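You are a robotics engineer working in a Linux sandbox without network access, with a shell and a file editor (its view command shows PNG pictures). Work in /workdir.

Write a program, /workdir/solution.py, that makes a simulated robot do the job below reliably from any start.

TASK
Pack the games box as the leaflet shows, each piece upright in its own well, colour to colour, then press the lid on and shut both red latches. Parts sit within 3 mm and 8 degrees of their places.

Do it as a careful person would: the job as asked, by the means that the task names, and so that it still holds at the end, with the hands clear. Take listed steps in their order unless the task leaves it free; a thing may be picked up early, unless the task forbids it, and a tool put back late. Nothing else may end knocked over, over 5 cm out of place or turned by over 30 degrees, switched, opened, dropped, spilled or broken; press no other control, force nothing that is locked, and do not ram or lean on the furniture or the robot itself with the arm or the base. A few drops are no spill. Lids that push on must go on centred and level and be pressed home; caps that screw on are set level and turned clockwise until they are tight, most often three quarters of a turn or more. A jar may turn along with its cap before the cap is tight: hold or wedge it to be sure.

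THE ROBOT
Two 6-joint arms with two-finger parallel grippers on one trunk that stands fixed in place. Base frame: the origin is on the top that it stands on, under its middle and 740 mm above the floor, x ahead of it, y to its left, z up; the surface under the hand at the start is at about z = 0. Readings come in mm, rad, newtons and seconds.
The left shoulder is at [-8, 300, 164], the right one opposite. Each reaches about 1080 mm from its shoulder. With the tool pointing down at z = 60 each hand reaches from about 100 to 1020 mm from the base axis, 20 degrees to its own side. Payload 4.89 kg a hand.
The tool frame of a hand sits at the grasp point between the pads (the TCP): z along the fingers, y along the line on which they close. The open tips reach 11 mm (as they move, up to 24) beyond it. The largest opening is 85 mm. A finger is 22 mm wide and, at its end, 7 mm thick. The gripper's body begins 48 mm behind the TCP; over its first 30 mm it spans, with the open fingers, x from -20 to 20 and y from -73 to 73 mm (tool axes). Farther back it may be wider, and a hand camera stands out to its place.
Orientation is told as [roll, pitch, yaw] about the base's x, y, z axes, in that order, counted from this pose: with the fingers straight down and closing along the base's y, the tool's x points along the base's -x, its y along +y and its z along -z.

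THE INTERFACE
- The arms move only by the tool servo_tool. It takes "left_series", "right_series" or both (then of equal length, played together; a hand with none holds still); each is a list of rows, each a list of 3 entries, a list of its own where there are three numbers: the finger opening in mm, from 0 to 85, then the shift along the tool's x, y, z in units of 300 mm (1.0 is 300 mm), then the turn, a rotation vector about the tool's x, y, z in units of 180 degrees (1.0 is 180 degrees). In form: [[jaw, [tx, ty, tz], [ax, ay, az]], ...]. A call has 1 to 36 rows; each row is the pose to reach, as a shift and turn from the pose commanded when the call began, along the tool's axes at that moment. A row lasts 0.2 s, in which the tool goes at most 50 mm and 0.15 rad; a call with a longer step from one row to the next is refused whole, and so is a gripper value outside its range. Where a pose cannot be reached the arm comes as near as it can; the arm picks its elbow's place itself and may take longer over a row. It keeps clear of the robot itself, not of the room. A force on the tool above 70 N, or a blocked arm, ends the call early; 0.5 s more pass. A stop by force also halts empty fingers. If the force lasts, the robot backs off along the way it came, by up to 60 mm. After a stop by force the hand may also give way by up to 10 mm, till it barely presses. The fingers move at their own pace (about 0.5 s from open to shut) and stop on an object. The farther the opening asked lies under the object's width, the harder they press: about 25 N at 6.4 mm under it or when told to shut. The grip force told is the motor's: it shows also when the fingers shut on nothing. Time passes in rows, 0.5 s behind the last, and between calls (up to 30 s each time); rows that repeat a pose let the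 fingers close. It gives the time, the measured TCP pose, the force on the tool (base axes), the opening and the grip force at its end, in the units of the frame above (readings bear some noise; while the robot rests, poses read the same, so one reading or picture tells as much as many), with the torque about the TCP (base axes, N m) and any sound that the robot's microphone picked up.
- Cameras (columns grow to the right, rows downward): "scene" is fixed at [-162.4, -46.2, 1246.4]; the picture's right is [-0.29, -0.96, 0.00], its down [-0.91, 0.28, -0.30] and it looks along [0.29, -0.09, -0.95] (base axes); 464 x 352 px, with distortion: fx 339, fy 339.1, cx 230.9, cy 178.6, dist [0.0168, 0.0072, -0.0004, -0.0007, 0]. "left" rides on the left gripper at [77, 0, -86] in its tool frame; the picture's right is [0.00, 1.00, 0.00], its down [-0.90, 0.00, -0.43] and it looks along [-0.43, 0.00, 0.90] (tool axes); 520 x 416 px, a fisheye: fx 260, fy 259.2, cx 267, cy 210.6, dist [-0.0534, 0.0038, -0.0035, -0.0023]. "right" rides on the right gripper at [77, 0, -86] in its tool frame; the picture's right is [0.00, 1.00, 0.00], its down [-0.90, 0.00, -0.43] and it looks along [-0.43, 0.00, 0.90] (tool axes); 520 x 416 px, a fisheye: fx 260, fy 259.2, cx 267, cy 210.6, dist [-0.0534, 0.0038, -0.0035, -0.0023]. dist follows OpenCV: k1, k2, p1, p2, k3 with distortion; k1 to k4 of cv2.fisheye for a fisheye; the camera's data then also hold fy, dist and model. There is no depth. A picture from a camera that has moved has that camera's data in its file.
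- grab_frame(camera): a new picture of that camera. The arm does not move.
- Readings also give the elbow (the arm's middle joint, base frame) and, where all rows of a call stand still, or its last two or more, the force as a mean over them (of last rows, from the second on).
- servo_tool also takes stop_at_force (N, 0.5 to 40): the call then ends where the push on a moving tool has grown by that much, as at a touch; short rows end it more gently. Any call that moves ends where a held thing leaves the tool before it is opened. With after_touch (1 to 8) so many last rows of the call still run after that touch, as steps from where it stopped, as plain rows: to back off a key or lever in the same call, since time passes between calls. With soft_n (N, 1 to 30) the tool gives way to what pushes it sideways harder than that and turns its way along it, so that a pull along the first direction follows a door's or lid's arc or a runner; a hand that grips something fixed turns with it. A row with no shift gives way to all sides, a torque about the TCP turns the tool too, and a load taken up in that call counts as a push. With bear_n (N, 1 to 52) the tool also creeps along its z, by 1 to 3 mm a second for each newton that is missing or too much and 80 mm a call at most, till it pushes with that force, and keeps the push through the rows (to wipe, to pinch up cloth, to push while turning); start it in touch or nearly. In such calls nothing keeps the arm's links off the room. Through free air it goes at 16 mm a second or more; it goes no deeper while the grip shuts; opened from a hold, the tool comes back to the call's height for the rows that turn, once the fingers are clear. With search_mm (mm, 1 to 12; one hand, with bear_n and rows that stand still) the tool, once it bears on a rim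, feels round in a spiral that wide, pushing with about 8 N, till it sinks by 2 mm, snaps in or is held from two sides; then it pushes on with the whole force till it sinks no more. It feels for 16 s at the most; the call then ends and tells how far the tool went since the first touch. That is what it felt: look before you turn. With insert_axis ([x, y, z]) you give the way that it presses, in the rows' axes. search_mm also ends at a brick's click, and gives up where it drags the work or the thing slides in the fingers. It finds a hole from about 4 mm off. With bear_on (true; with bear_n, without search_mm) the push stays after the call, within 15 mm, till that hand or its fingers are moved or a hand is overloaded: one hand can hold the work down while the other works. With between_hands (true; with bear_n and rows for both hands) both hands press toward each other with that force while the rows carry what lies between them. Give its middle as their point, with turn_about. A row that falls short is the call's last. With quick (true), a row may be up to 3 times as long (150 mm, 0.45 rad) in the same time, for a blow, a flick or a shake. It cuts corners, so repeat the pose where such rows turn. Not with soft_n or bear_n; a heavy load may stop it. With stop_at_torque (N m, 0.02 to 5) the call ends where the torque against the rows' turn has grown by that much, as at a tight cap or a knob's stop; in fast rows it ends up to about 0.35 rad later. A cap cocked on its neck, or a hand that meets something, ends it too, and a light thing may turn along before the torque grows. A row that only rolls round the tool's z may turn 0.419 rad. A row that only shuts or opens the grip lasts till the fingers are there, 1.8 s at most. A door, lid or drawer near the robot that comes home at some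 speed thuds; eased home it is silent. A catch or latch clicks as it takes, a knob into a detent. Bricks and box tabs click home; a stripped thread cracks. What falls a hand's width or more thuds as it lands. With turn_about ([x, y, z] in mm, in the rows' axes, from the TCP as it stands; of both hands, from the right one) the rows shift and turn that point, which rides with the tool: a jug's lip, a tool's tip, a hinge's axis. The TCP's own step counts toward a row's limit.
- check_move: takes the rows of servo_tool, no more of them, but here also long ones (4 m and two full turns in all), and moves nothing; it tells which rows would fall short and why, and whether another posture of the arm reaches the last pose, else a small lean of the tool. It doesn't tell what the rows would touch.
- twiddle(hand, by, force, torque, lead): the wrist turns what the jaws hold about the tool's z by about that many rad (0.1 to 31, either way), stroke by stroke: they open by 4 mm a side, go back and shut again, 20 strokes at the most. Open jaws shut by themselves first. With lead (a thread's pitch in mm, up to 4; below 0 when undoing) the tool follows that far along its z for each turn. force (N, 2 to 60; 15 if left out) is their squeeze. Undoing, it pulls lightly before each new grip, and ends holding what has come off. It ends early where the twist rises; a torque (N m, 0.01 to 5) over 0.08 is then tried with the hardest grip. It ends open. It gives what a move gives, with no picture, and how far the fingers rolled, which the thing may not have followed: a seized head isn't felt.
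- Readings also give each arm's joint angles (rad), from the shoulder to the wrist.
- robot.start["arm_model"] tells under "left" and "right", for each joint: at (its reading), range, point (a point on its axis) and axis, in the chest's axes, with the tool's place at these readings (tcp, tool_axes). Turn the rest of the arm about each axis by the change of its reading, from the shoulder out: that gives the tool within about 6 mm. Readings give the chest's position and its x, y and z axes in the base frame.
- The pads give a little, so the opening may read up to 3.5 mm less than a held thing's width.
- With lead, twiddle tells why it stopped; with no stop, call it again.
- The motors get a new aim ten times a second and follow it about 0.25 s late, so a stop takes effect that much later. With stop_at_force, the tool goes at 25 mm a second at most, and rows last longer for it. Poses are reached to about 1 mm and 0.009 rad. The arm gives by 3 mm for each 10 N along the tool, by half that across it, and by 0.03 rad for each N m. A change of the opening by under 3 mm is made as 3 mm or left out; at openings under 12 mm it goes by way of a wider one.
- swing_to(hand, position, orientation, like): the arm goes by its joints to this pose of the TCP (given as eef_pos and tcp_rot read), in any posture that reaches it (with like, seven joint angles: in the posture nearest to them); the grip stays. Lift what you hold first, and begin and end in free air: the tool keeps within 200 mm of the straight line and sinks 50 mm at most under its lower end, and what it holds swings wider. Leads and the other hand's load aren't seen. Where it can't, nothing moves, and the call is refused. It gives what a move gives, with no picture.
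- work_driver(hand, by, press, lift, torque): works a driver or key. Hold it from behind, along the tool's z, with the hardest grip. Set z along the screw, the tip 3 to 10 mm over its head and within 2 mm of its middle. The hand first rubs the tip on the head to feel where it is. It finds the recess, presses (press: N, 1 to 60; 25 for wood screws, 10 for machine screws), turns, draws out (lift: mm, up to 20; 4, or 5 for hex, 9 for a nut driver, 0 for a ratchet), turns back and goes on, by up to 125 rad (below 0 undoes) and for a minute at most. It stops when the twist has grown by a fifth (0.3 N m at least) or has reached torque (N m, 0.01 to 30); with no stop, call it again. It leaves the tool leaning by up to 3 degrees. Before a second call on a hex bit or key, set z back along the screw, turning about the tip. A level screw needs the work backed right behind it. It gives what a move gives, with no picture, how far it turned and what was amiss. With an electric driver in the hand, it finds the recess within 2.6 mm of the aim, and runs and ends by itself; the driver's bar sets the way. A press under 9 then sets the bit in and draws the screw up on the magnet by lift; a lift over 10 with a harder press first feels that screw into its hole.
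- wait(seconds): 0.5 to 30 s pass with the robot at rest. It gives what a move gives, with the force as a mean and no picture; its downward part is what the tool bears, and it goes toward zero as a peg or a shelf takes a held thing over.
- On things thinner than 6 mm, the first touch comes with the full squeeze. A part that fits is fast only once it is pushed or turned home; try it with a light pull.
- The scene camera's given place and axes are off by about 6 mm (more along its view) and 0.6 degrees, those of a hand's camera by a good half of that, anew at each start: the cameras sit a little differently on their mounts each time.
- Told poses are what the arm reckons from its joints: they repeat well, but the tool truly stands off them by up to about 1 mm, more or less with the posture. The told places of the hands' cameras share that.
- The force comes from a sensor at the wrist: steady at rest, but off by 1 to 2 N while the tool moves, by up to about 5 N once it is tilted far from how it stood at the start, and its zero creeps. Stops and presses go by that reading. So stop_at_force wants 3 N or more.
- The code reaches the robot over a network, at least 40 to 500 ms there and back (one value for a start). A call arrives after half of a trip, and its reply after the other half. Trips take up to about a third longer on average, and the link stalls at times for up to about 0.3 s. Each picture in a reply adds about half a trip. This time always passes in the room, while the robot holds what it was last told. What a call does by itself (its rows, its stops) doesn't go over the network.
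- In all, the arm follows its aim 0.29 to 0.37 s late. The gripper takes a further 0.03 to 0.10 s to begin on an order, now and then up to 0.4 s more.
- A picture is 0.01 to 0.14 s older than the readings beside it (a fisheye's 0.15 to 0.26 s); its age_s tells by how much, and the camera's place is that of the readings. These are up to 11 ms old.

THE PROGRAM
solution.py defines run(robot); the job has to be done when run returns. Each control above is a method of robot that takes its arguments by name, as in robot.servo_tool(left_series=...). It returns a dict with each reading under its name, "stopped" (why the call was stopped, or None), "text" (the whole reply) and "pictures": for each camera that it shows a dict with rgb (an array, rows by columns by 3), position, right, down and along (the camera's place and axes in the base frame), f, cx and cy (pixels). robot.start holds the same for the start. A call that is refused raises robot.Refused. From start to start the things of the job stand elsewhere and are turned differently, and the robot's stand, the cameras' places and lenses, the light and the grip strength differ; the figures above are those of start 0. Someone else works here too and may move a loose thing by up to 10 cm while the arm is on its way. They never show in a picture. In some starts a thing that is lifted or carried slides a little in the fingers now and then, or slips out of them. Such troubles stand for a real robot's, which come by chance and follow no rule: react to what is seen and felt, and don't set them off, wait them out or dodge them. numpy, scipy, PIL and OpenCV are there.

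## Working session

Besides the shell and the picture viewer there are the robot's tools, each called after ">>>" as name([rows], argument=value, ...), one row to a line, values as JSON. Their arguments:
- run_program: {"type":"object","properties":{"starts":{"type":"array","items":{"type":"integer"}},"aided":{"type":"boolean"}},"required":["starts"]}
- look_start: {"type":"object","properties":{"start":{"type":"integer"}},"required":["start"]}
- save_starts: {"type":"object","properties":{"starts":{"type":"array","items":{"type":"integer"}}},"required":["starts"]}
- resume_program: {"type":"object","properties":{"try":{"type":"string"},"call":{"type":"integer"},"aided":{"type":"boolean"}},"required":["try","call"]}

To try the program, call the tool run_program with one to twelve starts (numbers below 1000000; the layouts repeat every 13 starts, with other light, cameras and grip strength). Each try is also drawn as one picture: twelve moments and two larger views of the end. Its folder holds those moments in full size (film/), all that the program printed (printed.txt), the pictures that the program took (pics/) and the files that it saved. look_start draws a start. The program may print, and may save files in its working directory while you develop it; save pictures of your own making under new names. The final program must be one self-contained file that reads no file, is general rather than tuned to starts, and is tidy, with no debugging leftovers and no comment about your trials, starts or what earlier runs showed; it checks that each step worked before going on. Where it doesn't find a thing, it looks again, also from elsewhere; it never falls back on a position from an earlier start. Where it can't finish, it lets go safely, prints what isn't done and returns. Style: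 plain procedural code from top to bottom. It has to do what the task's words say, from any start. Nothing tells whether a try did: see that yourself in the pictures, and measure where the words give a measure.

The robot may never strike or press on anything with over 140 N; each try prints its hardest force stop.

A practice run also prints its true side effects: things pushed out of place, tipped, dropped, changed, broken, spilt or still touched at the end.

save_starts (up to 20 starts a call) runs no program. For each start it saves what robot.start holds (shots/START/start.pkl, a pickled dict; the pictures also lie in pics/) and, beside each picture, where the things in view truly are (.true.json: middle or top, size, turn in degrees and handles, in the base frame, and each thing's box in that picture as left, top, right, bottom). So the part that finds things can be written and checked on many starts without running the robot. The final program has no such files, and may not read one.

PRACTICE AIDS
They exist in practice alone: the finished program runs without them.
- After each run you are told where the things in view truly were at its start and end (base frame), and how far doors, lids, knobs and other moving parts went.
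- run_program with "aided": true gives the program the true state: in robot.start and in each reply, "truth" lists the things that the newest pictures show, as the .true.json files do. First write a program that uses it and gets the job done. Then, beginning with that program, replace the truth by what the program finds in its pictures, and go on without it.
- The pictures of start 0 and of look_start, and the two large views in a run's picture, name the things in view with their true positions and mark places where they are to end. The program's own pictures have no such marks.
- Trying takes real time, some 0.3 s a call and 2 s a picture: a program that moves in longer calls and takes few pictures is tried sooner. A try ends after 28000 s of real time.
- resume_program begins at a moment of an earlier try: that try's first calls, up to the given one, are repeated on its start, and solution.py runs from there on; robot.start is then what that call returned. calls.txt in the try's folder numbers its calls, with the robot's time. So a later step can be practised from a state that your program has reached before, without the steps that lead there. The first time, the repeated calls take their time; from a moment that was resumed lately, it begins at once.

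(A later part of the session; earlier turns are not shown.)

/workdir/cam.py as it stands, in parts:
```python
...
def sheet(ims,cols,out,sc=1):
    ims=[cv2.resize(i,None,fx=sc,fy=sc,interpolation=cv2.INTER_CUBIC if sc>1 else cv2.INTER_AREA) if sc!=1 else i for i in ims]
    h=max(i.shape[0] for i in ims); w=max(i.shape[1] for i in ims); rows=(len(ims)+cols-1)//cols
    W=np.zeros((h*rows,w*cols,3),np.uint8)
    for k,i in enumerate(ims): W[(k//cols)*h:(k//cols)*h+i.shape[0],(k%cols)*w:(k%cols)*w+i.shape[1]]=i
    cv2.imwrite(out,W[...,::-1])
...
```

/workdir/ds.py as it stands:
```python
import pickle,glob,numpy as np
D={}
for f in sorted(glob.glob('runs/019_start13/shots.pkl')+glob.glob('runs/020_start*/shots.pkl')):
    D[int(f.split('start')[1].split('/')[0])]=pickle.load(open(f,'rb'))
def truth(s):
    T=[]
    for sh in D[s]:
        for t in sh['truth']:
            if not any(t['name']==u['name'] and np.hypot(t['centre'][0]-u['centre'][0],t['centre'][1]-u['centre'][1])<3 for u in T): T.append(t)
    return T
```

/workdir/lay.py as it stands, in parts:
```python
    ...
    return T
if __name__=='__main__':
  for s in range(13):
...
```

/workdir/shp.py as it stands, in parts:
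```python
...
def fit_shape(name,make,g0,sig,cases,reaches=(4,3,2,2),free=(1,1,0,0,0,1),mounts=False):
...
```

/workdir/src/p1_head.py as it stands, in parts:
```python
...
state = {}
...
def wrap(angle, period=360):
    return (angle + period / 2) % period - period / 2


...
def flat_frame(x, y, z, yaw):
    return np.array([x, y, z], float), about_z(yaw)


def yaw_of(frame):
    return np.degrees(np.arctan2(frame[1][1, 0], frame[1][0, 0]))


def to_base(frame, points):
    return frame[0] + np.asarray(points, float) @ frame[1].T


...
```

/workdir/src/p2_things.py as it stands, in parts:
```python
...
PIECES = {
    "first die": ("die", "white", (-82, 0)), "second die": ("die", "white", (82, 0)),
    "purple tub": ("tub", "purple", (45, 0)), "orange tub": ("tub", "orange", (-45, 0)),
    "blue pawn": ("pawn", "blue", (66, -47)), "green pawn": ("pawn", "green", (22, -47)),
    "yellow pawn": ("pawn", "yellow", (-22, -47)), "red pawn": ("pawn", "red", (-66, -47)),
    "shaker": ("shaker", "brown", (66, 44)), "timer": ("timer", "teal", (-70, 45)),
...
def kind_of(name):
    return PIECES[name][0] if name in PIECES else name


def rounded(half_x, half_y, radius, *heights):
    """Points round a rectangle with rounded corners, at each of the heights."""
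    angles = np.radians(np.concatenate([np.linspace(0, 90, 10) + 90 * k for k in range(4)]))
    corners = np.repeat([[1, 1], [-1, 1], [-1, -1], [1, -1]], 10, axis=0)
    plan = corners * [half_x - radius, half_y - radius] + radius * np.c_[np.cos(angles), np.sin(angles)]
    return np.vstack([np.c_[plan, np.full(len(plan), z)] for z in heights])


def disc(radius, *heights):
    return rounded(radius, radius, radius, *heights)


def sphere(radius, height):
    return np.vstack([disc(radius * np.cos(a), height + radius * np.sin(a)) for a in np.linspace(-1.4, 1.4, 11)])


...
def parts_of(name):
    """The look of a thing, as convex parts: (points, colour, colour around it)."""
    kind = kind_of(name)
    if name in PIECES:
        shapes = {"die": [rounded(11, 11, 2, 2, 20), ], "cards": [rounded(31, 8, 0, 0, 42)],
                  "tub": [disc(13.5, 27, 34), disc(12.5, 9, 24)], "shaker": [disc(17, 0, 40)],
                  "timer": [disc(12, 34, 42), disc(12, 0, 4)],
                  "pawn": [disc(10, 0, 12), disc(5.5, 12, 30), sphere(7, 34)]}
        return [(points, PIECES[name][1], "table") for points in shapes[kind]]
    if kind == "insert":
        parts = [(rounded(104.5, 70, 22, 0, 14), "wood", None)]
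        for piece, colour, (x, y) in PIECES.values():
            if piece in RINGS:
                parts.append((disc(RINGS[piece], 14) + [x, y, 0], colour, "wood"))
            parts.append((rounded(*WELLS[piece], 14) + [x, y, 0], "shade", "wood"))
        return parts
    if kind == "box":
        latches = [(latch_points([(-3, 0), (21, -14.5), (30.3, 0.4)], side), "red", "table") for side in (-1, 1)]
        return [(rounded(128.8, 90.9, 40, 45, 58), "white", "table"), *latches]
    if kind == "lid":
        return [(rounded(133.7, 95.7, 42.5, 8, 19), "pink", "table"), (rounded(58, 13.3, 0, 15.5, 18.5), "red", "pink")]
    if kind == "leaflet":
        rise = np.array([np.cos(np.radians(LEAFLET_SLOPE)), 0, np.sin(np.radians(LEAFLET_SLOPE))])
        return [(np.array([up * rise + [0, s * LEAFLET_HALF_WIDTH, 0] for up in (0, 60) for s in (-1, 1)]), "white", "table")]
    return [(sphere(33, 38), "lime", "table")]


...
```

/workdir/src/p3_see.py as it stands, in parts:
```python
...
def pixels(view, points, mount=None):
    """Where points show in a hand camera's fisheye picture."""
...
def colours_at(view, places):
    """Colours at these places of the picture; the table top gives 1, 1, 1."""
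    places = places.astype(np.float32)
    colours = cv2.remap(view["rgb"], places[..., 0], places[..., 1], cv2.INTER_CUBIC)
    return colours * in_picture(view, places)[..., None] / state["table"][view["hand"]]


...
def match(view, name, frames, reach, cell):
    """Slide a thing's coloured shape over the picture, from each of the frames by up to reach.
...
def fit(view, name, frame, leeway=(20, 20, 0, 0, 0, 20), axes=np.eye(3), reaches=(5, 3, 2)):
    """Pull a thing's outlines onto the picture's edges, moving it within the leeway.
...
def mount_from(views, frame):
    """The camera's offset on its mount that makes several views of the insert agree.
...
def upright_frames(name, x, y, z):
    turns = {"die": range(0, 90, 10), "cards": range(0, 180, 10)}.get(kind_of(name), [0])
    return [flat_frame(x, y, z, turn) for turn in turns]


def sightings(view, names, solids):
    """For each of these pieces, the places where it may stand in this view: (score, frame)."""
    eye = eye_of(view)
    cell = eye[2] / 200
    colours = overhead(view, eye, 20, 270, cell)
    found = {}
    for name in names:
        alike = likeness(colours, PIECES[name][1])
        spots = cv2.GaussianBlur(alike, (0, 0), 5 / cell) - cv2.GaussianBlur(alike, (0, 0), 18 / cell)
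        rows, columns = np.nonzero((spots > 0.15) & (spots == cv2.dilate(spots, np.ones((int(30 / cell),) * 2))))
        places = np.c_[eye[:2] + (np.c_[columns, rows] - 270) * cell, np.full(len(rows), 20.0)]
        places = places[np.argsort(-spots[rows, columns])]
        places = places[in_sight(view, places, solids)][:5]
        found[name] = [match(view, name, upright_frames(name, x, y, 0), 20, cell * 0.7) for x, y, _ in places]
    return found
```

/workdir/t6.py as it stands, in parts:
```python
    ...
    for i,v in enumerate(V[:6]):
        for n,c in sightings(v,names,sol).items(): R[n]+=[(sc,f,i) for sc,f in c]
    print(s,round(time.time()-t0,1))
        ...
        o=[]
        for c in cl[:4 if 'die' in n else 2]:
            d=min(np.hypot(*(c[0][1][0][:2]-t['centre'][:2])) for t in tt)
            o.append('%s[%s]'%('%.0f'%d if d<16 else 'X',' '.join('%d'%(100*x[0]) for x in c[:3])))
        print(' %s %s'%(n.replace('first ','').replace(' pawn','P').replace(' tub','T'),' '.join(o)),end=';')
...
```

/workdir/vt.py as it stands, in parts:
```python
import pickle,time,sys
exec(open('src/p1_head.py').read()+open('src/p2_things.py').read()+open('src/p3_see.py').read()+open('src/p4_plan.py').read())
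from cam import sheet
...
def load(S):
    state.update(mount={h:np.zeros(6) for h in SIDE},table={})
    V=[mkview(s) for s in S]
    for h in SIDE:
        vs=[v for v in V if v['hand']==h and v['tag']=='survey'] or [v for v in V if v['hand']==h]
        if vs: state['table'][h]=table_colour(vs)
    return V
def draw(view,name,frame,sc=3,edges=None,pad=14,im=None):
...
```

>>> run_program(starts=[23], aided=true)

```text
start 23: the program ran to its end; ended at 217 s after 80 calls; force stops 0; side effects: none; picture: runs/021_start23/film.png
truly, at the start (base frame, mm): games box middle [286.0, 15.0, 29.0], turned -88.0 degrees; wooden insert middle [461.0, -321.0, 19.0], turned -81.0 degrees; pawn middle [58.0, -69.0, 20.0], turned -123.0 degrees; pawn middle [100.0, -163.0, 20.0], turned -161.0 degrees; pawn middle [263.0, -245.0, 20.0], turned 28.0 degrees; pawn middle [203.0, -373.0, 20.0], turned -153.0 degrees; die middle [155.0, -16.0, 11.0], turned -73.0 degrees; counter tub middle [283.0, -334.0, 17.0], turned 100.0 degrees; die middle [432.0, -90.0, 11.0], turned -160.0 degrees; counter tub middle [426.0, -22.0, 17.0], turned -64.0 degrees; sand timer middle [13.0, -233.0, 21.0], turned 80.0 degrees; card pack middle [232.0, -176.0, 21.0], turned 84.0 degrees; dice shaker middle [312.0, -207.0, 20.0], turned 79.0 degrees; games box lid middle [311.0, 321.0, 10.0], turned -176.0 degrees; games box leaflet middle [585.0, 89.0, 133.0], turned -90.0 degrees; games box left latch middle [281.0, 168.0, 32.0], turned to 118.0 degrees (shut 0.0, open 120.0)
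truly, at the end (base frame, mm): games box middle [286.0, 15.0, 29.0], turned -88.0 degrees; wooden insert middle [461.0, -321.0, 19.0], turned -81.0 degrees; pawn middle [58.0, -69.0, 20.0], turned -123.0 degrees; pawn middle [100.0, -163.0, 20.0], turned -161.0 degrees; pawn middle [263.0, -245.0, 20.0], turned 28.0 degrees; pawn middle [203.0, -373.0, 20.0], turned -153.0 degrees; die middle [155.0, -16.0, 11.0], turned -73.0 degrees; counter tub middle [283.0, -334.0, 17.0], turned 100.0 degrees; die middle [432.0, -90.0, 11.0], turned -160.0 degrees; counter tub middle [426.0, -22.0, 17.0], turned -64.0 degrees; sand timer middle [13.0, -233.0, 21.0], turned 80.0 degrees; card pack middle [232.0, -176.0, 21.0], turned 84.0 degrees; dice shaker middle [292.0, -273.0, 20.0], turned 74.0 degrees; games box lid middle [311.0, 321.0, 10.0], turned -176.0 degrees; games box right latch middle [291.0, -137.0, 32.0], turned to 118.0 degrees (shut 0.0, open 120.0); games box left latch middle [281.0, 168.0, 32.0], turned to 118.0 degrees (shut 0.0, open 120.0)
truly, parts that move: games box left latch turns from 0 (shut) to 120 (open) degrees: 118 at the start, 118 to 118 on the way, 118 at the end; games box right latch turns from 0 (shut) to 120 (open) degrees: 118 at the start, 118 to 118 on the way, 118 at the end
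[555.4         79.7        352.5         -0.11459156   0.        ] [ 630.1 -505.2  344.4   -0.    -0. ]
216.5 33
```

>>> run_program(starts=[14,19], aided=true)

```text
start 14: the program ran to its end; ended at 203 s after 77 calls; force stops 0; side effects: none; picture: runs/022_start14/film.png
truly, at the start (base frame, mm): games box middle [225.0, 89.0, 29.0], turned 9.0 degrees; wooden insert middle [533.0, -212.0, 19.0], turned -177.0 degrees; pawn middle [140.0, -202.0, 20.0], turned -179.0 degrees; pawn middle [451.0, -35.0, 20.0], turned 92.0 degrees; pawn middle [72.0, -239.0, 20.0], turned -100.0 degrees; pawn middle [339.0, -105.0, 20.0], turned 18.0 degrees; die middle [89.0, -295.0, 11.0], turned -67.0 degrees; counter tub middle [429.0, 24.0, 17.0], turned -95.0 degrees; die middle [234.0, -136.0, 11.0], turned -82.0 degrees; counter tub middle [159.0, -134.0, 17.0], turned 87.0 degrees; sand timer middle [389.0, 279.0, 21.0], turned -170.0 degrees; card pack middle [157.0, -259.0, 21.0], turned -57.0 degrees; dice shaker middle [295.0, -203.0, 20.0], turned 99.0 degrees; games box lid middle [312.0, 436.0, 10.0], turned -177.0 degrees; games box leaflet middle [586.0, 175.0, 133.0], turned -90.0 degrees; games box right latch middle [375.0, 113.0, 32.0], turned to 118.1 degrees (shut 0.0, open 120.0)
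truly, at the end (base frame, mm): games box middle [225.0, 89.0, 29.0], turned 9.0 degrees; wooden insert middle [533.0, -212.0, 19.0], turned -177.0 degrees; pawn middle [140.0, -202.0, 20.0], turned -179.0 degrees; pawn middle [451.0, -35.0, 20.0], turned 92.0 degrees; pawn middle [72.0, -239.0, 20.0], turned -100.0 degrees; pawn middle [339.0, -105.0, 20.0], turned 18.0 degrees; die middle [89.0, -295.0, 11.0], turned -67.0 degrees; counter tub middle [429.0, 24.0, 17.0], turned -95.0 degrees; die middle [234.0, -136.0, 11.0], turned -82.0 degrees; counter tub middle [159.0, -134.0, 17.0], turned 87.0 degrees; sand timer middle [389.0, 279.0, 21.0], turned -170.0 degrees; card pack middle [157.0, -259.0, 21.0], turned -57.0 degrees; dice shaker middle [295.0, -203.0, 20.0], turned 99.0 degrees; games box lid middle [312.0, 436.0, 10.0], turned -177.0 degrees; tennis ball middle [284.0, -339.0, 38.0], turned 124.0 degrees; ball dish middle [284.0, -339.0, 15.0], turned -56.0 degrees
truly, parts that move: games box right latch turns from 0 (shut) to 120 (open) degrees: 118.1 at the start, 118.1 to 118.1 on the way, 118.1 at the end; games box left latch turns from 0 (shut) to 120 (open) degrees: 118.1 at the start, 118.1 to 118.1 on the way, 118.1 at the end
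[559.1         46.         344.2          0.11459156  -0.        ] [ 494.4        -532.1         363.6          -0.11459156   -0.17188734]
203.3 32

start 19: the program ran to its end; ended at 231 s after 91 calls; force stops 0; side effects: none; picture: runs/022_start19/film.png
truly, at the start (base frame, mm): games box middle [303.0, 182.0, 29.0], turned -180.0 degrees; wooden insert middle [535.0, -228.0, 19.0], turned 143.0 degrees; pawn middle [284.0, -120.0, 20.0], turned -81.0 degrees; pawn middle [55.0, -105.0, 20.0], turned 114.0 degrees; pawn middle [141.0, -142.0, 20.0], turned 30.0 degrees; pawn middle [207.0, 3.0, 20.0], turned -179.0 degrees; die middle [365.0, -219.0, 11.0], turned -48.0 degrees; die middle [180.0, -253.0, 11.0], turned 141.0 degrees; counter tub middle [66.0, -197.0, 17.0], turned -39.0 degrees; sand timer middle [382.0, 5.0, 21.0], turned 35.0 degrees; card pack middle [208.0, -115.0, 21.0], turned 108.0 degrees; dice shaker middle [292.0, -14.0, 20.0], turned -59.0 degrees; games box lid middle [281.0, 408.0, 10.0], turned -179.0 degrees; games box leaflet middle [549.0, 158.0, 133.0], turned -91.0 degrees; games box left latch middle [456.0, 182.0, 33.0], turned to 117.8 degrees (shut 0.0, open 120.0); tennis ball middle [299.0, -393.0, 38.0], turned 78.0 degrees
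truly, at the end (base frame, mm): games box middle [303.0, 182.0, 29.0], turned -180.0 degrees; wooden insert middle [535.0, -228.0, 19.0], turned 143.0 degrees; pawn middle [284.0, -120.0, 20.0], turned -81.0 degrees; pawn middle [55.0, -105.0, 20.0], turned 114.0 degrees; pawn middle [141.0, -142.0, 20.0], turned 30.0 degrees; pawn middle [207.0, 3.0, 20.0], turned -179.0 degrees; die middle [365.0, -219.0, 11.0], turned -48.0 degrees; die middle [180.0, -253.0, 11.0], turned 141.0 degrees; counter tub middle [66.0, -197.0, 17.0], turned -39.0 degrees; sand timer middle [382.0, 5.0, 21.0], turned 35.0 degrees; card pack middle [208.0, -115.0, 21.0], turned 108.0 degrees; dice shaker middle [292.0, -14.0, 20.0], turned -59.0 degrees; games box lid middle [281.0, 408.0, 10.0], turned -179.0 degrees; tennis ball middle [299.0, -393.0, 38.0], turned 78.0 degrees; ball dish middle [299.0, -393.0, 15.0], turned -102.0 degrees; games box right latch middle [151.0, 181.0, 32.0], turned to 118.1 degrees (shut 0.0, open 120.0)
truly, parts that move: games box left latch turns from 0 (shut) to 120 (open) degrees: 117.8 at the start, 117.8 to 117.8 on the way, 117.8 at the end; games box right latch turns from 0 (shut) to 120 (open) degrees: 118.1 at the start, 118.1 to 118.1 on the way, 118.1 at the end
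[549.4        115.         315.4          0.22895393  -0.11459179] [ 584.         -306.5         289.3           0.00011459    0.11459162]
230.7 39
```

```bash
cd /workdir && cat > hv.py <<'EOF'
from vt import *
import os
TN={'insert':'wooden insert','box':'games box','lid':'games box lid','leaflet':'games box leaflet','ball':'tennis ball','die':'die','tub':'counter tub','pawn':'pawn','shaker':'dice shaker','timer':'sand timer','cards':'card pack'}
def hover_cases():
    C=[]
    for r in ('021_start23','022_start14','022_start19'):
        V=load(pickle.load(open(f'runs/{r}/shots.pkl','rb')))
        t=[t for t in V[4]['truth'] if t['name']=='wooden insert'][0]
        if not os.path.exists(f'runs/{r}/m.npy'):
            m,f,q=mount_from(V[4:8],flat_frame(*t['centre'][:2],0,t['yaw'])); print(r,m[:3],np.degrees(m[3:]),f[0],yaw_of(f),t,q); np.save(f'runs/{r}/m.npy',m)
        state['mount']['right']=np.load(f'runs/{r}/m.npy'); G={}
        for v in V[8:]: G.setdefault(tuple(np.round(v['tool'][0][:2]/25+.13)),[]).append(v)
        for vs in G.values():
            v=vs[0]; t=min([t for t in v['truth'] if t['name']==v['tag'][6:]],key=lambda t:np.hypot(*(v['tool'][0][:2]-t['centre'][:2])))
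            if np.hypot(*(v['tool'][0][:2]-t['centre'][:2]))>5: continue
            f=flat_frame(*t['centre'][:2],0,t['yaw'])
            name=max([n for n in PIECES if TN[kind_of(n)]==t['name']],key=lambda n:match(v,n,[f],4,1)[0])
            C.append(dict(views=vs,frame=f,true=f,name=name,table=state['table'],mount=state['mount']))
    return C
def use(c): state['table']=c['table']; state['mount']=c['mount']
if __name__=='__main__':
    C=hover_cases(); ims=[]
    C.sort(key=lambda c:list(PIECES).index(c['name']))
    for c in C:
        use(c)
        for v in c['views'][:1+(kind_of(c['name']) in ('die','cards'))]:
            f,q,e=fit(v,c['name'],c['frame']); im=draw(v,c['name'],f,sc=4,pad=7); ims.append(cv2.resize(im,None,fx=230/max(im.shape),fy=230/max(im.shape)))
    sheet(ims,8,'v/a.png')
EOF
python hv.py
```

```text
021_start23 [0.21 1.13 4.68] [-0.03  0.22 -0.16] [ 461.09 -320.39    0.  ] -81.16428654510366 {'name': 'wooden insert', 'centre': [461.0, -321.0, 19.0], 'size': [209.0, 140.0, 38.0], 'yaw': -81.0, 'tilt': 0, 'foot_top_z': [0.0, 38.0]} 0.8863361547762999
022_start14 [ 0.52 -2.    5.22] [ 0.28  0.23 -0.2 ] [ 533.22 -212.73    0.  ] -177.0099492019064 {'name': 'wooden insert', 'centre': [533.0, -212.0, 19.0], 'size': [209.0, 140.0, 38.0], 'yaw': -177.0, 'tilt': 0, 'foot_top_z': [0.0, 38.0]} 0.8884892086330936
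022_start19 [-0.47 -2.13 -1.81] [-0.13 -0.21 -0.15] [ 534.84 -228.75    0.  ] 142.50111419164804 {'name': 'wooden insert', 'centre': [535.0, -228.0, 19.0], 'size': [209.0, 140.0, 38.0], 'yaw': 143.0, 'tilt': 0, 'foot_top_z': [0.0, 38.0]} 0.930778739184178
```

View /workdir/v/a.png

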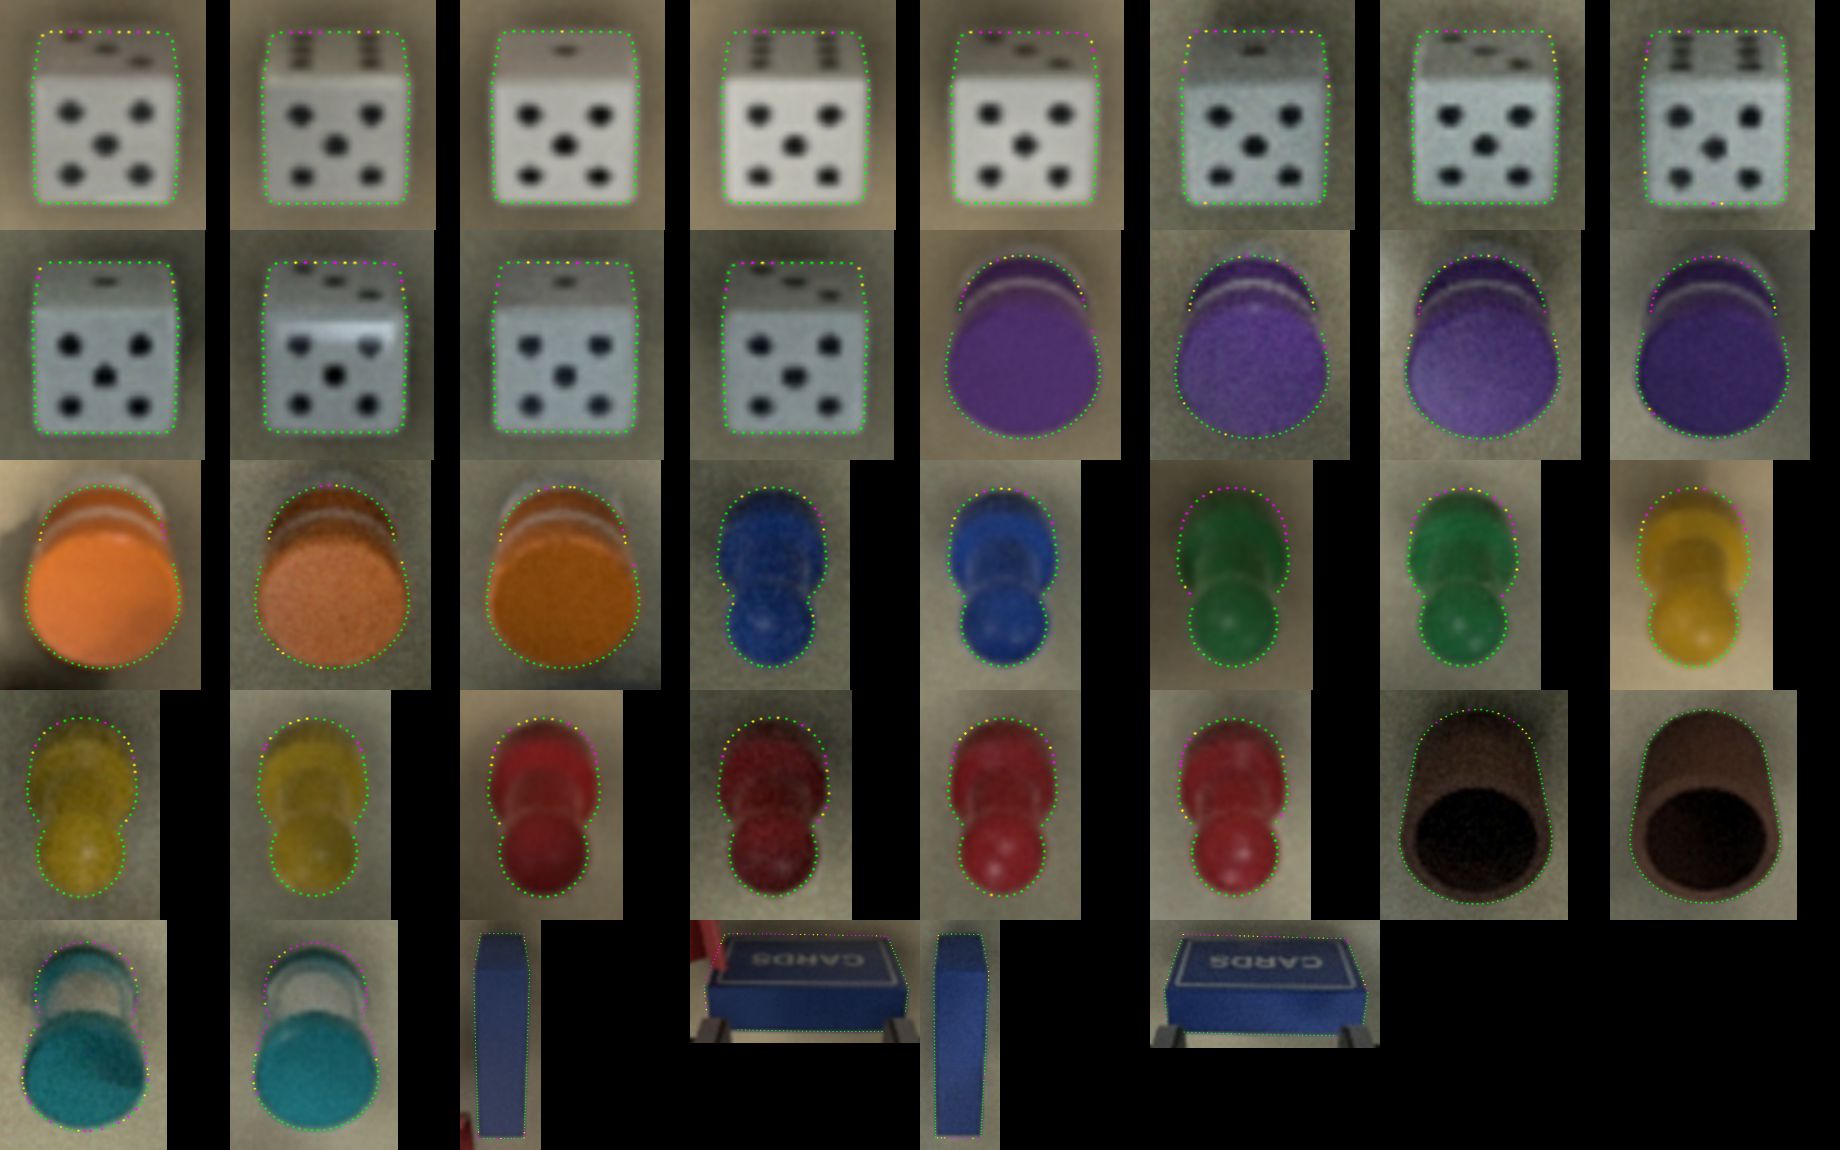

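```bash
cd /workdir && cat > t7.py <<'EOF'
from shp import *
from hv import hover_cases,use
C=hover_cases()
MK={'die':(lambda g,c:[(rounded(g[0],g[0],g[1],g[2],g[3]),c,'table')],[11,1.5,1,22],[1,1,3,.1]),
'cards':(lambda g,c:[(rounded(g[0],g[1],0,g[2],g[3]),c,'table')],[31,8,0,42],[1,1,3,.1]),
'tub':(lambda g,c:[(disc(g[0],g[1],g[2]),c,'table'),(disc(g[3],g[4],24),c,'table')],[13.5,27,34,12.5,9],[1,2,.1,1,3]),
'shaker':(lambda g,c:[(disc(g[0],g[1],g[2]),c,'table')],[17,0,40],[1,3,.1]),
'timer':(lambda g,c:[(disc(g[0],g[1],g[2]),c,'table'),(disc(g[3],g[4],g[5]),c,'table')],[12,36,42,12,0,4],[1,3,.1,1,3,2]),
'pawn':(lambda g,c:[(disc(g[0],g[1],g[2]),c,'table'),(disc(5.5,12,30),c,'table'),(sphere(g[3],g[4]),c,'table')],[10,0,12,7,34],[1,3,2,1,.3])}
import shp
for k,(mk,g0,sig) in MK.items():
    cs=[c for c in C if kind_of(c['name'])==k and len(c['views'])>1]
    om=shp.measure
    def meas(v,name,f,parts,reach):
        c=[c for c in cs if any(v is w for w in c['views'])][0]; col=PIECES[c['name']][1]
        return om(v,c['name'],f,[(p,col,a) for p,_,a in parts],reach)
    shp.measure=meas
    g=fit_shape(k,lambda g:mk(g,'red'),g0,sig,cs,reaches=(3,2))
    shp.measure=om; E=[]
    for c in cs:
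        use(c); vt.parts_of=lambda n:mk(g,PIECES[c['name']][1])
        for v in c['views']:
            f,q,e=fit(v,c['name'],c['true']); E.append([*((f[0]-c['frame'][0])@v['tool'][1])[:2],wrap(yaw_of(f)-yaw_of(c['frame'])),q])
    E=np.array(E); print('  ',k,len(E),'mean',E.mean(0),'sd',E.std(0),'max',abs(E[:,:2]).max(0),'minq',E[:,3].min())
EOF
python t7.py | grep -v " 3 \["
```

```text
die 2 [10.82  2.54  0.99 21.81] med 0.28 good 0.94 n 844
   die 13 mean [0.27 0.13 0.32 0.93] sd [0.23 0.12 0.37 0.06] max [0.85 0.45] minq 0.8235294117647058
cards 2 [30.71  7.79  1.44 41.91] med 0.28 good 0.96 n 765
   cards 6 mean [0.15 0.13 0.16 0.96] sd [0.16 0.15 0.14 0.04] max [0.44 0.43] minq 0.8780487804878049
tub 2 [13.25 27.   33.92 13.39 12.43] med 0.26 good 0.96 n 882
   tub 14 mean [ 0.06  0.13 -1.42  0.92] sd [0.22 0.17 4.87 0.05] max [0.47 0.58] minq 0.8253968253968254
shaker 2 [16.92  0.8  39.96] med 0.24 good 0.90 n 610
   shaker 6 mean [-0.07  0.11  0.52  0.98] sd [0.31 0.27 3.4  0.04] max [0.61 0.66] minq 0.9166666666666666
timer 2 [11.28 35.16 41.91 12.    3.24  5.04] med 0.33 good 0.88 n 407
   timer 6 mean [ 0.13  0.22 -2.86  0.79] sd [ 0.18  0.13 10.5   0.08] max [0.45 0.43] minq 0.654320987654321
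pawn 2 [ 9.61  1.03 12.19  6.98 33.79] med 0.26 good 0.96 n 1456
   pawn 26 mean [ 0.03  0.15 -1.14  0.93] sd [0.25 0.12 8.83 0.05] max [0.51 0.5 ] minq 0.8524590163934426
```

```bash
cd /workdir && python - <<'EOF'
s=open('src/p2_things.py').read()
a=s.index('        shapes = {"die"'); b=s.index('        return [(points, PIECES')
s=s[:a]+'''        shapes = {"die": [rounded(10.9, 10.9, 2, 1, 21.2)], "cards": [rounded(30.7, 7.8, 0, 1, 41.8)],
                  "tub": [disc(13.25, 27, 34), disc(13.3, 12.4, 24)], "shaker": [disc(16.9, 0.8, 40)],
                  "timer": [disc(11.3, 35, 42), disc(11.8, 2.5, 5)],
                  "pawn": [disc(9.6, 1, 12), disc(5.5, 12, 30), sphere(7, 33.8)]}
'''+s[b:]
open('src/p2_things.py','w').write(s)
s=open('src/p3_see.py').read()
s=s.replace("""        found[name] = [match(view, name, upright_frames(name, x, y, 0), 20, cell * 0.7) for x, y, _ in places]
""","""        found[name] = []
        for x, y, _ in places:
            score, frame = match(view, name, upright_frames(name, x, y, 0), 20, cell * 0.7)
            if score > 0.25:
                frame, support, _ = fit(view, name, frame, reaches=(2.5, 2))
                found[name].append((score * support, frame, score, support))
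""")
open('src/p3_see.py','w').write(s)
s=open('t6.py').read()
s=s.replace("R[n]+=[(sc,f,i) for sc,f in c]","R[n]+=[(sc,f,i) for sc,f,a,b in c]").replace("if d<16 else 'X',","if d<16 else 'X(%d,%d)'%tuple(c[0][1][0][:2]),")
s=s.replace("        for c in cl[:4 if 'die' in n else 2]:","        for c in [c for c in cl[:3 if 'die' in n else 2] if c[0][0]>.25]:")
open('t6.py','w').write(s)
EOF
python t6.py
```

```text
13 9.1
 die 7[61 44] 9[54 50 32] X(353,285)[46]; purpleT 7[63 56 55]; orangeT 6[81 70 68]; blueP 5[69 64 62] X(457,-34)[49 35 24]; greenP 7[66 62 58]; yellowP 6[88 88 85]; redP 9[77 67 59] X(357,412)[30 15 14]; shaker 10[68 65 60]; timer 3[59 56 38]; cards 5[76 52 51];
14 8.7
 die 2[85 66 65] 5[76 63 46] X(356,298)[56]; purpleT 4[65 52 50]; orangeT 6[89 88 87]; blueP 2[80 71 70] X(136,-258)[26 22 20]; greenP 5[78 58 49]; yellowP 4[88 87 86]; redP 5[81 76 76] X(362,441)[35 14 12]; shaker 13[78 64 61]; timer 4[63 32 27]; cards 1[54 52 51];
15 8.6
 die 6[75 73] 1[62 58 56] X(351,-292)[46]; purpleT 1[71 70 63]; orangeT 4[74 69 63]; blueP 4[84 84 80] X(387,89)[50 33 31]; greenP 2[74 72 67]; yellowP 1[88 83 81]; redP 2[81 78 76] X(340,465)[33 14 11]; shaker 2[56 53 50]; timer 3[46 45 41]; cards 3[68 67 58];
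16 7.4
 die 5[88 52 51] 7[52 48 31] X(343,-286)[39]; purpleT 12[70 45 39]; orangeT 6[77]; blueP 6[56 47] X(205,-423)[49 11 0]; greenP 6[79 63 62]; yellowP 5[87 87 85]; redP 7[83 82 80]; shaker 6[81 70 66]; timer 3[41 40 24]; cards 6[70 53 48];
17 7.5
 die 5[64 64 56] 4[56 48] X(19,-154)[51]; purpleT 5[75 74 74]; orangeT 1[73 66 56]; blueP 5[75 70 68] X(43,-259)[33 24 24]; greenP 6[70 65 62]; yellowP 3[87 86 85]; redP 5[80 77 75] X(359,423)[35 16 9]; shaker 3[76 70 68]; timer 5[52 51 33]; cards 4[65 47 40];
18 8.5
 die 6[90 61 49] 5[71 69 60] X(586,-177)[42]; purpleT 5[66 52 43]; orangeT 5[87 85 83]; blueP 5[78 64 59] X(302,-28)[31 28 23]; greenP 4[71 58 56]; yellowP 6[86 73 68]; redP 5[80 79 78]; shaker 3[80 79 75]; timer 6[31]; cards 3[57 57 46];
19 8.5
 die 10[68 65 62] 11[63 62 55] X(327,-292)[56]; purpleT 6[70 69 38]; orangeT 11[82 80 78]; blueP 2[75 71 62] X(213,-140)[41 36 25]; greenP 7[76 59 59]; yellowP 8[87 85 81]; redP 10[83 80 77]; shaker 2[71 71 65]; timer 11[54 44 35]; cards 2[64 54 53];
20 8.3
 die 2[78 60 59] 5[61 53 46] X(-36,290)[48]; purpleT 3[85 69 66]; orangeT 3[83 80 78]; blueP 3[72 65 64] X(335,-111)[35 30 30]; greenP 3[69 68 59]; yellowP 2[86 86 86]; redP 2[82 76 74] X(365,452)[28 13 12]; shaker 4[76 75 69]; timer 3[51 44 38]; cards 4[75 74 46];
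21 7.7
 die 1[91 81 54] X(485,-103)[34] 3[30 22]; purpleT 3[68 60 45]; orangeT 6[75 71 52]; blueP 8[71 70 66] X(165,-201)[39 28 21]; greenP 2[72 57 49]; yellowP 1[88 83 76]; redP 1[76 76 74]; shaker 3[59 56 53]; timer 5[46 31 28]; cards 1[56 55 50] X(165,-194)[25];
22 8.6
 die 3[79 61 60] 4[58 52 24] X(511,-312)[40]; purpleT 7[84 74 62]; orangeT 8[80 74 67]; blueP 4[76 73 70] X(162,-105)[53 49 20]; greenP 9[59 59 58]; yellowP 4[89 86 82]; redP 7[77 77 72] X(354,452)[36 14 11]; shaker 7[75 75 73]; timer 5[36 36 35]; cards 5[84 81 69];
24 7.7
 die 4[69 65 61] X(350,291)[55] 13[48 45 42]; purpleT 2[56 46 44]; orangeT 3[84 84 83]; blueP 7[73 67 66] X(140,1)[42 25 22]; greenP 5[71 64 55]; yellowP 4[88 87 87]; redP 3[77 75 71] X(382,394)[25 16 10]; shaker 6[73 69 68]; timer 2[40 30 16]; cards 5[69 59 50];
25 8.7
 die 6[91 80 56] X(557,528)[54] 12[51 47 40]; purpleT 6[62 61 49]; orangeT 6[86 79 72]; blueP 5[76 75 58] X(446,110)[42 27 23]; greenP 7[72 72 68]; yellowP 6[85 83 80]; redP 4[81 80 79] X(342,423)[29 14 12]; shaker 7[76 72 71]; timer 5[43 33 31]; cards 6[62 62 59];
```

```bash
cd /workdir && cut -c1-200 runs/007_start4/printed.txt | tail -32; echo; cat e11.py; cut -c1-170 runs/011_start4/printed.txt | tail -24
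```

```text
go [276.  120.   89.3] -> [275.8, 120.0, 88.8] w 26.8 40.5 F [-0.7, -0.2, -0.8]  []
   T [('games box', [276.0, 119.0, 29.0], (-90.0, 0)), ('mes box lid', [276.0, 119.0, 64.0], (90.0, 0)), (' left latch', [277.0, 272.0, 32.0], 118.1), ('right latch', [274.0, -33.0, 32.0], 118.2)] {}
go [276.  120.   87.3] -> [275.7, 119.8, 87.4] w 26.8 41.4 F [-0.4, -0.2, -0.1]  []
   T [('games box', [276.0, 119.0, 29.0], (-90.0, 0)), ('mes box lid', [276.0, 119.0, 63.0], (90.0, 0)), (' left latch', [277.0, 272.0, 32.0], 118.2), ('right latch', [274.0, -33.0, 32.0], 118.3)] {}
go [276.  120.   85.3] -> [275.6, 120.1, 84.9] w 26.8 40.8 F [-0.4, -0.1, -0.6]  []
   T [('games box', [276.0, 119.0, 29.0], (-90.0, 0)), ('mes box lid', [276.0, 119.0, 60.0], (90.0, 0)), (' left latch', [277.0, 272.0, 32.0], 118.2), ('right latch', [274.0, -33.0, 32.0], 118.3)] {}
go [276.  120.   95.3] -> [275.5, 120.0, 95.3] w 26.8 41.1 F [-0.4, -0.2, -1.5]  []
   T [('games box', [276.0, 119.0, 29.0], (-90.0, 0)), ('mes box lid', [276.0, 119.0, 71.0], (90.0, 0)), (' left latch', [277.0, 272.0, 32.0], 118.2), ('right latch', [274.0, -33.0, 32.0], 118.3)] {}
go [276.  120.   95.3] -> [275.5, 120.0, 95.3] w 36.0 0.0 F [-0.5, 0.1, -0.9]  []
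   T [('games box', [276.0, 119.0, 29.0], (-90.0, 0)), ('mes box lid', [276.0, 119.0, 55.0], (90.0, 0)), (' left latch', [277.0, 272.0, 32.0], 118.2), ('right latch', [274.0, -33.0, 32.0], 118.3)] {}
go [276 120 130] -> [275.7, 119.9, 129.6] w 36.0 0.0 F [-0.2, -0.8, -1.3]  []
   T [('games box', [276.0, 119.0, 29.0], (-90.0, 0)), ('mes box lid', [276.0, 119.0, 55.0], (90.0, 0)), (' left latch', [277.0, 272.0, 32.0], 118.2), ('right latch', [274.0, -33.0, 32.0], 118.3)] {}
go [ 150 -130  120] -> [196.1, -130.2, 149.0] w 85.2 0.0 F [0.5, -1.1, 0.6]  []
go [276 120 130] -> [275.6, 119.8, 129.5] w 0.0 33.0 F [-0.5, -0.8, -1.3]  []
go [276 120  95] -> [275.8, 119.8, 94.7] w 0.0 33.2 F [-0.6, -0.1, 0.3]  []
go [276 120  70] -> [275.3, 120.0, 85.1] w 0.0 31.0 F [-0.3, -0.3, 0.7] stopped in row 7 (left hand): the force on the tool changed by as much ['heard: snap']
   T [('games box', [276.0, 119.0, 29.0], (-90.0, 0)), ('mes box lid', [276.0, 119.0, 55.0], (90.0, 0)), (' left latch', [277.0, 272.0, 32.0], 118.2), ('right latch', [274.0, -33.0, 32.0], 118.3)] {'h
go [276.  120.   82.6] -> [276.0, 119.8, 84.9] w 0.0 30.9 F [-2.2, 0.0, 6.0]  []
   T [('games box', [276.0, 119.0, 29.0], (-90.0, 0)), ('mes box lid', [277.0, 119.0, 55.0], (90.0, 0)), (' left latch', [277.0, 272.0, 32.0], 118.2), ('right latch', [275.0, -33.0, 32.0], 118.3)] {}
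go [276.  120.   80.1] -> [276.1, 119.7, 84.8] w 0.0 30.6 F [-3.2, 1.9, 14.3]  []
   T [('games box', [276.0, 119.0, 29.0], (-90.0, 0)), ('mes box lid', [277.0, 119.0, 54.0], (90.0, 0)), (' left latch', [278.0, 271.0, 32.0], 118.2), ('right latch', [275.0, -33.0, 32.0], 118.4)] {}
go [276.  120.   77.6] -> [276.2, 119.6, 84.7] w 0.0 31.2 F [-4.1, 2.9, 20.1]  []
   T [('games box', [277.0, 119.0, 29.0], (-90.0, 0)), ('mes box lid', [277.0, 119.0, 54.0], (90.0, 0)), (' left latch', [278.0, 271.0, 32.0], 118.3), ('right latch', [275.0, -34.0, 32.0], 118.4)] {}
go [276.  120.   75.1] -> [276.4, 119.5, 84.6] w 0.0 30.5 F [-5.5, 3.6, 25.6]  []
   T [('games box', [277.0, 119.0, 29.0], (-90.0, 0)), ('mes box lid', [277.0, 119.0, 54.0], (90.0, 0)), (' left latch', [278.0, 271.0, 32.0], 118.3), ('right latch', [276.0, -34.0, 32.0], 118.4)] {}
go [276.  120.   72.6] -> [276.9, 119.6, 84.6] w 0.0 30.6 F [-7.3, 5.0, 34.1]  []
   T [('games box', [277.0, 119.0, 29.0], (-90.0, 0)), ('mes box lid', [277.0, 118.0, 54.0], (90.0, 0)), (' left latch', [278.0, 271.0, 32.0], 118.3), ('right latch', [276.0, -34.0, 32.0], 118.4)] {}
go [276 120 130] -> [276.8, 120.3, 130.4] w 0.0 33.1 F [-0.6, -0.2, -0.5]  []
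   T [('games box', [277.0, 119.0, 29.0], (-90.0, 0)), ('mes box lid', [277.0, 118.0, 55.0], (90.0, 0)), ('right latch', [276.0, -34.0, 32.0], 118.5), (' left latch', [278.0, 271.0, 32.0], 118.3)] {}
go [276 302 130] -> [275.7, 301.4, 129.8] w 20.0 0.0 F [-0.2, -0.5, -0.7]  []
go [276 302  50] -> [276.0, 301.5, 50.3] w 20.0 0.0 F [-0.4, -0.5, 0.1]  []
   T [('games box', [277.0, 119.0, 29.0], (-90.0, 0)), ('mes box lid', [277.0, 118.0, 55.0], (90.0, 0)), (' left latch', [278.0, 271.0, 32.0], 118.3), ('right latch', [276.0, -34.0, 32.0], 118.5)] {}

import contextlib, io
def both(robot,T,jaw,hold=1,**kw):
    ser={}
    n=1
    D={}
    for h,(p,R) in T.items():
        p0,Ra=S.get(h+'cmd') or pose(h)
        d=Ra.T@(np.array(p,float)-p0); w=Rot.from_matrix(Ra.T@R).as_rotvec(); D[h]=(d,w)
        n=int(max(n,np.ceil(np.linalg.norm(d)/40),np.ceil(np.linalg.norm(w)/0.14)))
    for h,(d,w) in D.items():
        rows=[[jaw,list(d*k/n/300),list(w*k/n/np.pi)] for k in range(1,n+1)]
        ser[h+'_series']=rows+[rows[-1]]*hold
    r=note(robot.servo_tool(**ser,**kw))
    for h,(p,R) in T.items(): S[h+'cmd']=None if r['stopped'] else (np.array(p,float),R)
    return r
def run(robot):
    note(robot.start); S['leftjaw']=20
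    robot.grab_frame(camera='scene')
    note(robot.wait(seconds=0.5))
    RL=down(-90); RR=down(90)
    go(robot,'right',[277,119-137-11-36,150],RR,jaw=20)
    def st(u,v):
        r=both(robot,{'left':([277,256+u+11,38+v+24],RL),'right':([277,-18-u-11,38+v+24],RR)},20)
        print('%.1f %.1f'%(u,v),np.round(pose('left')[0]-[277,267,62],1)[1:],np.round((pose('right')[0]-[277,-29,62])*[1,-1,1],1)[1:],r['left_wrist_force'],r['right_wrist_force'],lt(),r['stopped'])
    st(36,-33)
    v=-33
    for th in list(range(118,20,-10))+[20,15,10,5,0,-4,-8,-12]:
        t=np.radians(th)
        u=max(25*np.sin(t)-15*np.cos(t),25*np.sin(t))+1.5
        if th<118: v+=1.25*max(0,(u+up)/2)*np.radians(tp-th)
        up,tp=u,th
        st(u,v)
    st(8,v)
    robot.grab_frame(camera='scene')
    go(robot,'right',[277,-100,200],jaw=85)
    go(robot,'left',[277,256+20,130],RL,hold=1,jaw=85)
    snap(robot,'left')
go [277 -65 150] -> [276.8, -64.6, 149.8] w 20.0 0.0 F [-0.8, -0.2, 0.7]  []
36.0 -33.0 [ 35.8 -31.4] [ 35.9 -32.8] [-0.2, -0.3, -0.2] [0.5, -0.1, 0.8] box [277.0, 119.0, 29.0] 0 lid [277.0, 118.0, 55.0] L 118.3 R 118.5  None
30.6 -33.0 [ 30.2 -31.2] [ 31.  -32.9] [-0.3, 0.2, -0.2] [-0.7, -1.3, 0.7] box [277.0, 119.0, 29.0] 0 lid [277.0, 118.0, 55.0] L 118.4 R 118.4  None
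29.9 -26.4 [ 30.6 -25.2] [ 30.2 -26.7] [-0.3, -0.5, -0.9] [-0.1, -0.3, 0.2] box [277.0, 119.0, 29.0] 0 lid [277.0, 119.0, 55.0] L 111.9 R 107.8  None
28.3 -20.0 [ 28.3 -18.5] [ 28.3 -19.4] [-0.4, 0.6, -0.5] [0.4, -1.2, 0.8] box [277.0, 119.0, 29.0] 0 lid [278.0, 118.0, 55.0] L 100.0 R 95.5  None
26.5 -14.1 [ 26.6 -12.5] [ 26.9 -13.4] [-0.1, 0.3, -0.7] [-0.4, 0.2, 0.0] box [277.0, 119.0, 29.0] 0 lid [277.0, 119.0, 55.0] L 90.1 R 86.2  None
26.0 -8.3 [26.4 -6.7] [26.1 -8.6] [0.2, 0.7, -0.9] [-0.1, -1.6, -0.2] box [277.0, 119.0, 29.0] 0 lid [277.0, 119.0, 55.0] L 80.3 R 77.2  None
24.7 -2.8 [24.6 -1.3] [24.7 -2.1] [-0.6, 0.9, -0.7] [-0.2, 0.0, 0.1] box [277.0, 118.0, 29.0] 0 lid [277.0, 118.0, 55.0] L 69.6 R 64.0  None
22.7 2.4 [22.7  3.4] [22.6  3.1] [-0.4, -0.1, -1.0] [-0.1, -0.2, -0.4] box [277.0, 118.0, 29.0] 0 lid [278.0, 118.0, 55.0] L 59.5 R 54.4  None
20.1 7.0 [20.4  8.9] [20.7  6.9] [-0.4, 0.2, -0.5] [0.2, 0.2, -0.1] box [277.0, 118.0, 29.0] 0 lid [278.0, 118.0, 55.0] L 51.3 R 48.3  None
16.9 11.0 [16.6 12.3] [17.2 11.2] [-0.5, 0.3, -0.5] [-0.7, -0.7, 0.0] box [277.0, 118.0, 29.0] 0 lid [278.0, 118.0, 55.0] L 39.5 R 36.5  None
13.2 14.3 [13.4 15.7] [13.4 14.2] [0.1, 0.1, -0.5] [-0.3, -0.6, -0.1] box [277.0, 118.0, 29.0] 0 lid [278.0, 118.0, 55.0] L 30.3 R 26.3  None
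10.1 16.4 [ 9.9 17.9] [10.3 16.5] [-0.4, 0.5, -0.8] [-0.2, -0.5, 0.3] box [277.0, 118.0, 29.0] 0 lid [278.0, 118.0, 55.0] L 21.7 R 18.6  None
8.0 17.4 [ 8. 19.] [ 8.2 17.4] [-0.3, 0.3, -0.4] [-0.1, -0.3, 0.2] box [277.0, 118.0, 29.0] 0 lid [278.0, 118.0, 55.0] L 17.1 R 13.7  None
5.8 18.1 [ 5.9 19.6] [ 6.2 18.6] [-0.1, 0.2, -0.5] [0.0, -0.4, 0.6] box [277.0, 118.0, 29.0] 0 lid [278.0, 118.0, 55.0] L 12.1 R 9.0  None
3.7 18.6 [ 4.2 19.5] [ 3.8 18.5] [-0.6, 1.7, -0.3] [-0.1, -2.2, 0.7] box [277.0, 119.0, 29.0] 0 lid [278.0, 119.0, 55.0] L 6.6 R 6.0  None
1.5 18.9 [ 1.3 20.6] [ 1.8 19.2] [-0.4, -0.3, -0.6] [-0.2, -0.9, -0.1] box [277.0, 119.0, 29.0] 0 lid [278.0, 118.0, 55.0] L 0.7 R -0.0  None
-0.2 19.0 [ 1.  20.6] [ 1.1 19.3] [-0.8, 6.0, -0.1] [0.1, -5.7, 1.0] box [277.0, 119.0, 29.0] 0 lid [278.0, 119.0, 55.0] L -0.0 R -0.0  None
-2.0 19.0 [ 0.8 20.7] [ 1.  19.4] [-0.3, 11.0, 0.0] [-0.5, -10.3, 2.6] box [277.0, 119.0, 29.0] 0 lid [278.0, 119.0, 55.0] L -0.0 R -0.0  None
-3.7 19.0 [ 0.7 20.7] [ 0.9 19.4] [-0.8, 18.0, 0.5] [-0.8, -17.6, 4.1] box [278.0, 119.0, 29.0] 0 lid [278.0, 118.0, 55.0] L -0.0 R -0.0  None
8.0 19.0 [ 7.6 20.5] [ 7.9 19.4] [-0.4, -0.8, -0.1] [-1.0, 0.9, 0.7] box [277.0, 119.0, 29.0] 0 lid [278.0, 118.0, 55.0] L -0.0 R -0.0  None
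go [ 277 -100  200] -> [276.8, -100.5, 200.4] w 85.2 0.1 F [-0.1, 0.1, 0.2]  []
go [277 276 130] -> [276.6, 275.7, 131.9] w 84.8 0.1 F [-0.5, -0.4, -0.9]  []
```

```bash
cd /workdir && python -c "
import pickle,numpy as np
S=pickle.load(open('runs/021_start23/shots.pkl','rb'))
for i,s in enumerate(S):
    t=[t['centre'] for t in s['truth'] if t['name']=='dice shaker']
    print(i,s['tag'],s['p'].round(0),t)
" | awk 'NR>3' | cut -c1-90; cat > t8.py <<'EOF'
from vt import *
from ds import D,truth
M=pickle.load(open('mounts.pkl','rb')); ims=[]
for s in D:
    V=load(D[s]); T=truth(s); state['mount']['right']=M[s]
    t=[t for t in T if t['name']=='games box'][0]; f=fit(V[9],'box',flat_frame(*t['centre'][:2],0,t['yaw']))[0]
    X,Y=np.meshgrid(np.arange(-100,100.1,1),np.arange(-45,45.1,1))
    for v in (V[9],V[3],V[4]):
        c=colours_at(v,pixels(v,to_base(f,np.stack([X,Y,0*X+2],-1)))); ims.append(np.clip(c*120,0,255).astype(np.uint8))
sheet(ims,6,'v/a.png',1.5)
EOF
python t8.py
```

```text
3 survey [ 459. -300.  321.] [[312.0, -207.0, 20.0]]
4 cal [ 447. -342.  130.] [[312.0, -207.0, 20.0]]
5 cal [ 490. -283.  130.] [[312.0, -207.0, 20.0]]
6 cal [ 482. -363.  130.] [[312.0, -207.0, 20.0]]
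7 cal [ 451. -299.  130.] [[312.0, -207.0, 20.0]]
8 hover dice shaker [ 312. -207.   85.] [[292.0, -273.0, 20.0]]
9 hover dice shaker [ 312. -207.   85.] [[292.0, -273.0, 20.0]]
10 hover dice shaker [ 312. -207.   85.] [[292.0, -273.0, 20.0]]
11 hover card pack [ 231. -176.   86.] [[292.0, -273.0, 20.0]]
12 hover card pack [ 232. -176.   84.] [[292.0, -273.0, 20.0]]
13 hover card pack [ 232. -176.   85.] [[292.0, -273.0, 20.0]]
14 hover counter tub [426. -21.  86.] [[292.0, -273.0, 20.0]]
15 hover counter tub [426. -22.  85.] [[292.0, -273.0, 20.0]]
16 hover counter tub [426. -22.  85.] [[292.0, -273.0, 20.0]]
17 hover die [432. -90.  85.] [[292.0, -273.0, 20.0]]
18 hover die [432. -90.  85.] [[292.0, -273.0, 20.0]]
19 hover die [432. -90.  85.] [[292.0, -273.0, 20.0]]
20 hover counter tub [ 284. -334.   85.] [[292.0, -273.0, 20.0]]
21 hover counter tub [ 282. -334.   85.] [[292.0, -273.0, 20.0]]
22 hover counter tub [ 284. -334.   85.] [[292.0, -273.0, 20.0]]
23 hover die [155. -16.  84.] [[292.0, -273.0, 20.0]]
24 hover die [155. -16.  85.] [[292.0, -273.0, 20.0]]
25 hover die [155. -15.  86.] [[292.0, -273.0, 20.0]]
26 hover pawn [ 263. -246.   85.] [[292.0, -273.0, 20.0]]
27 hover pawn [ 263. -245.   85.] [[292.0, -273.0, 20.0]]
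28 hover pawn [ 262. -245.   85.] [[292.0, -273.0, 20.0]]
29 hover pawn [  99. -163.   85.] [[292.0, -273.0, 20.0]]
30 hover pawn [ 100. -163.   85.] [[292.0, -273.0, 20.0]]
31 hover pawn [ 100. -163.   85.] [[292.0, -273.0, 20.0]]
32 hover pawn [ 58. -69.  85.] [[292.0, -273.0, 20.0]]
```

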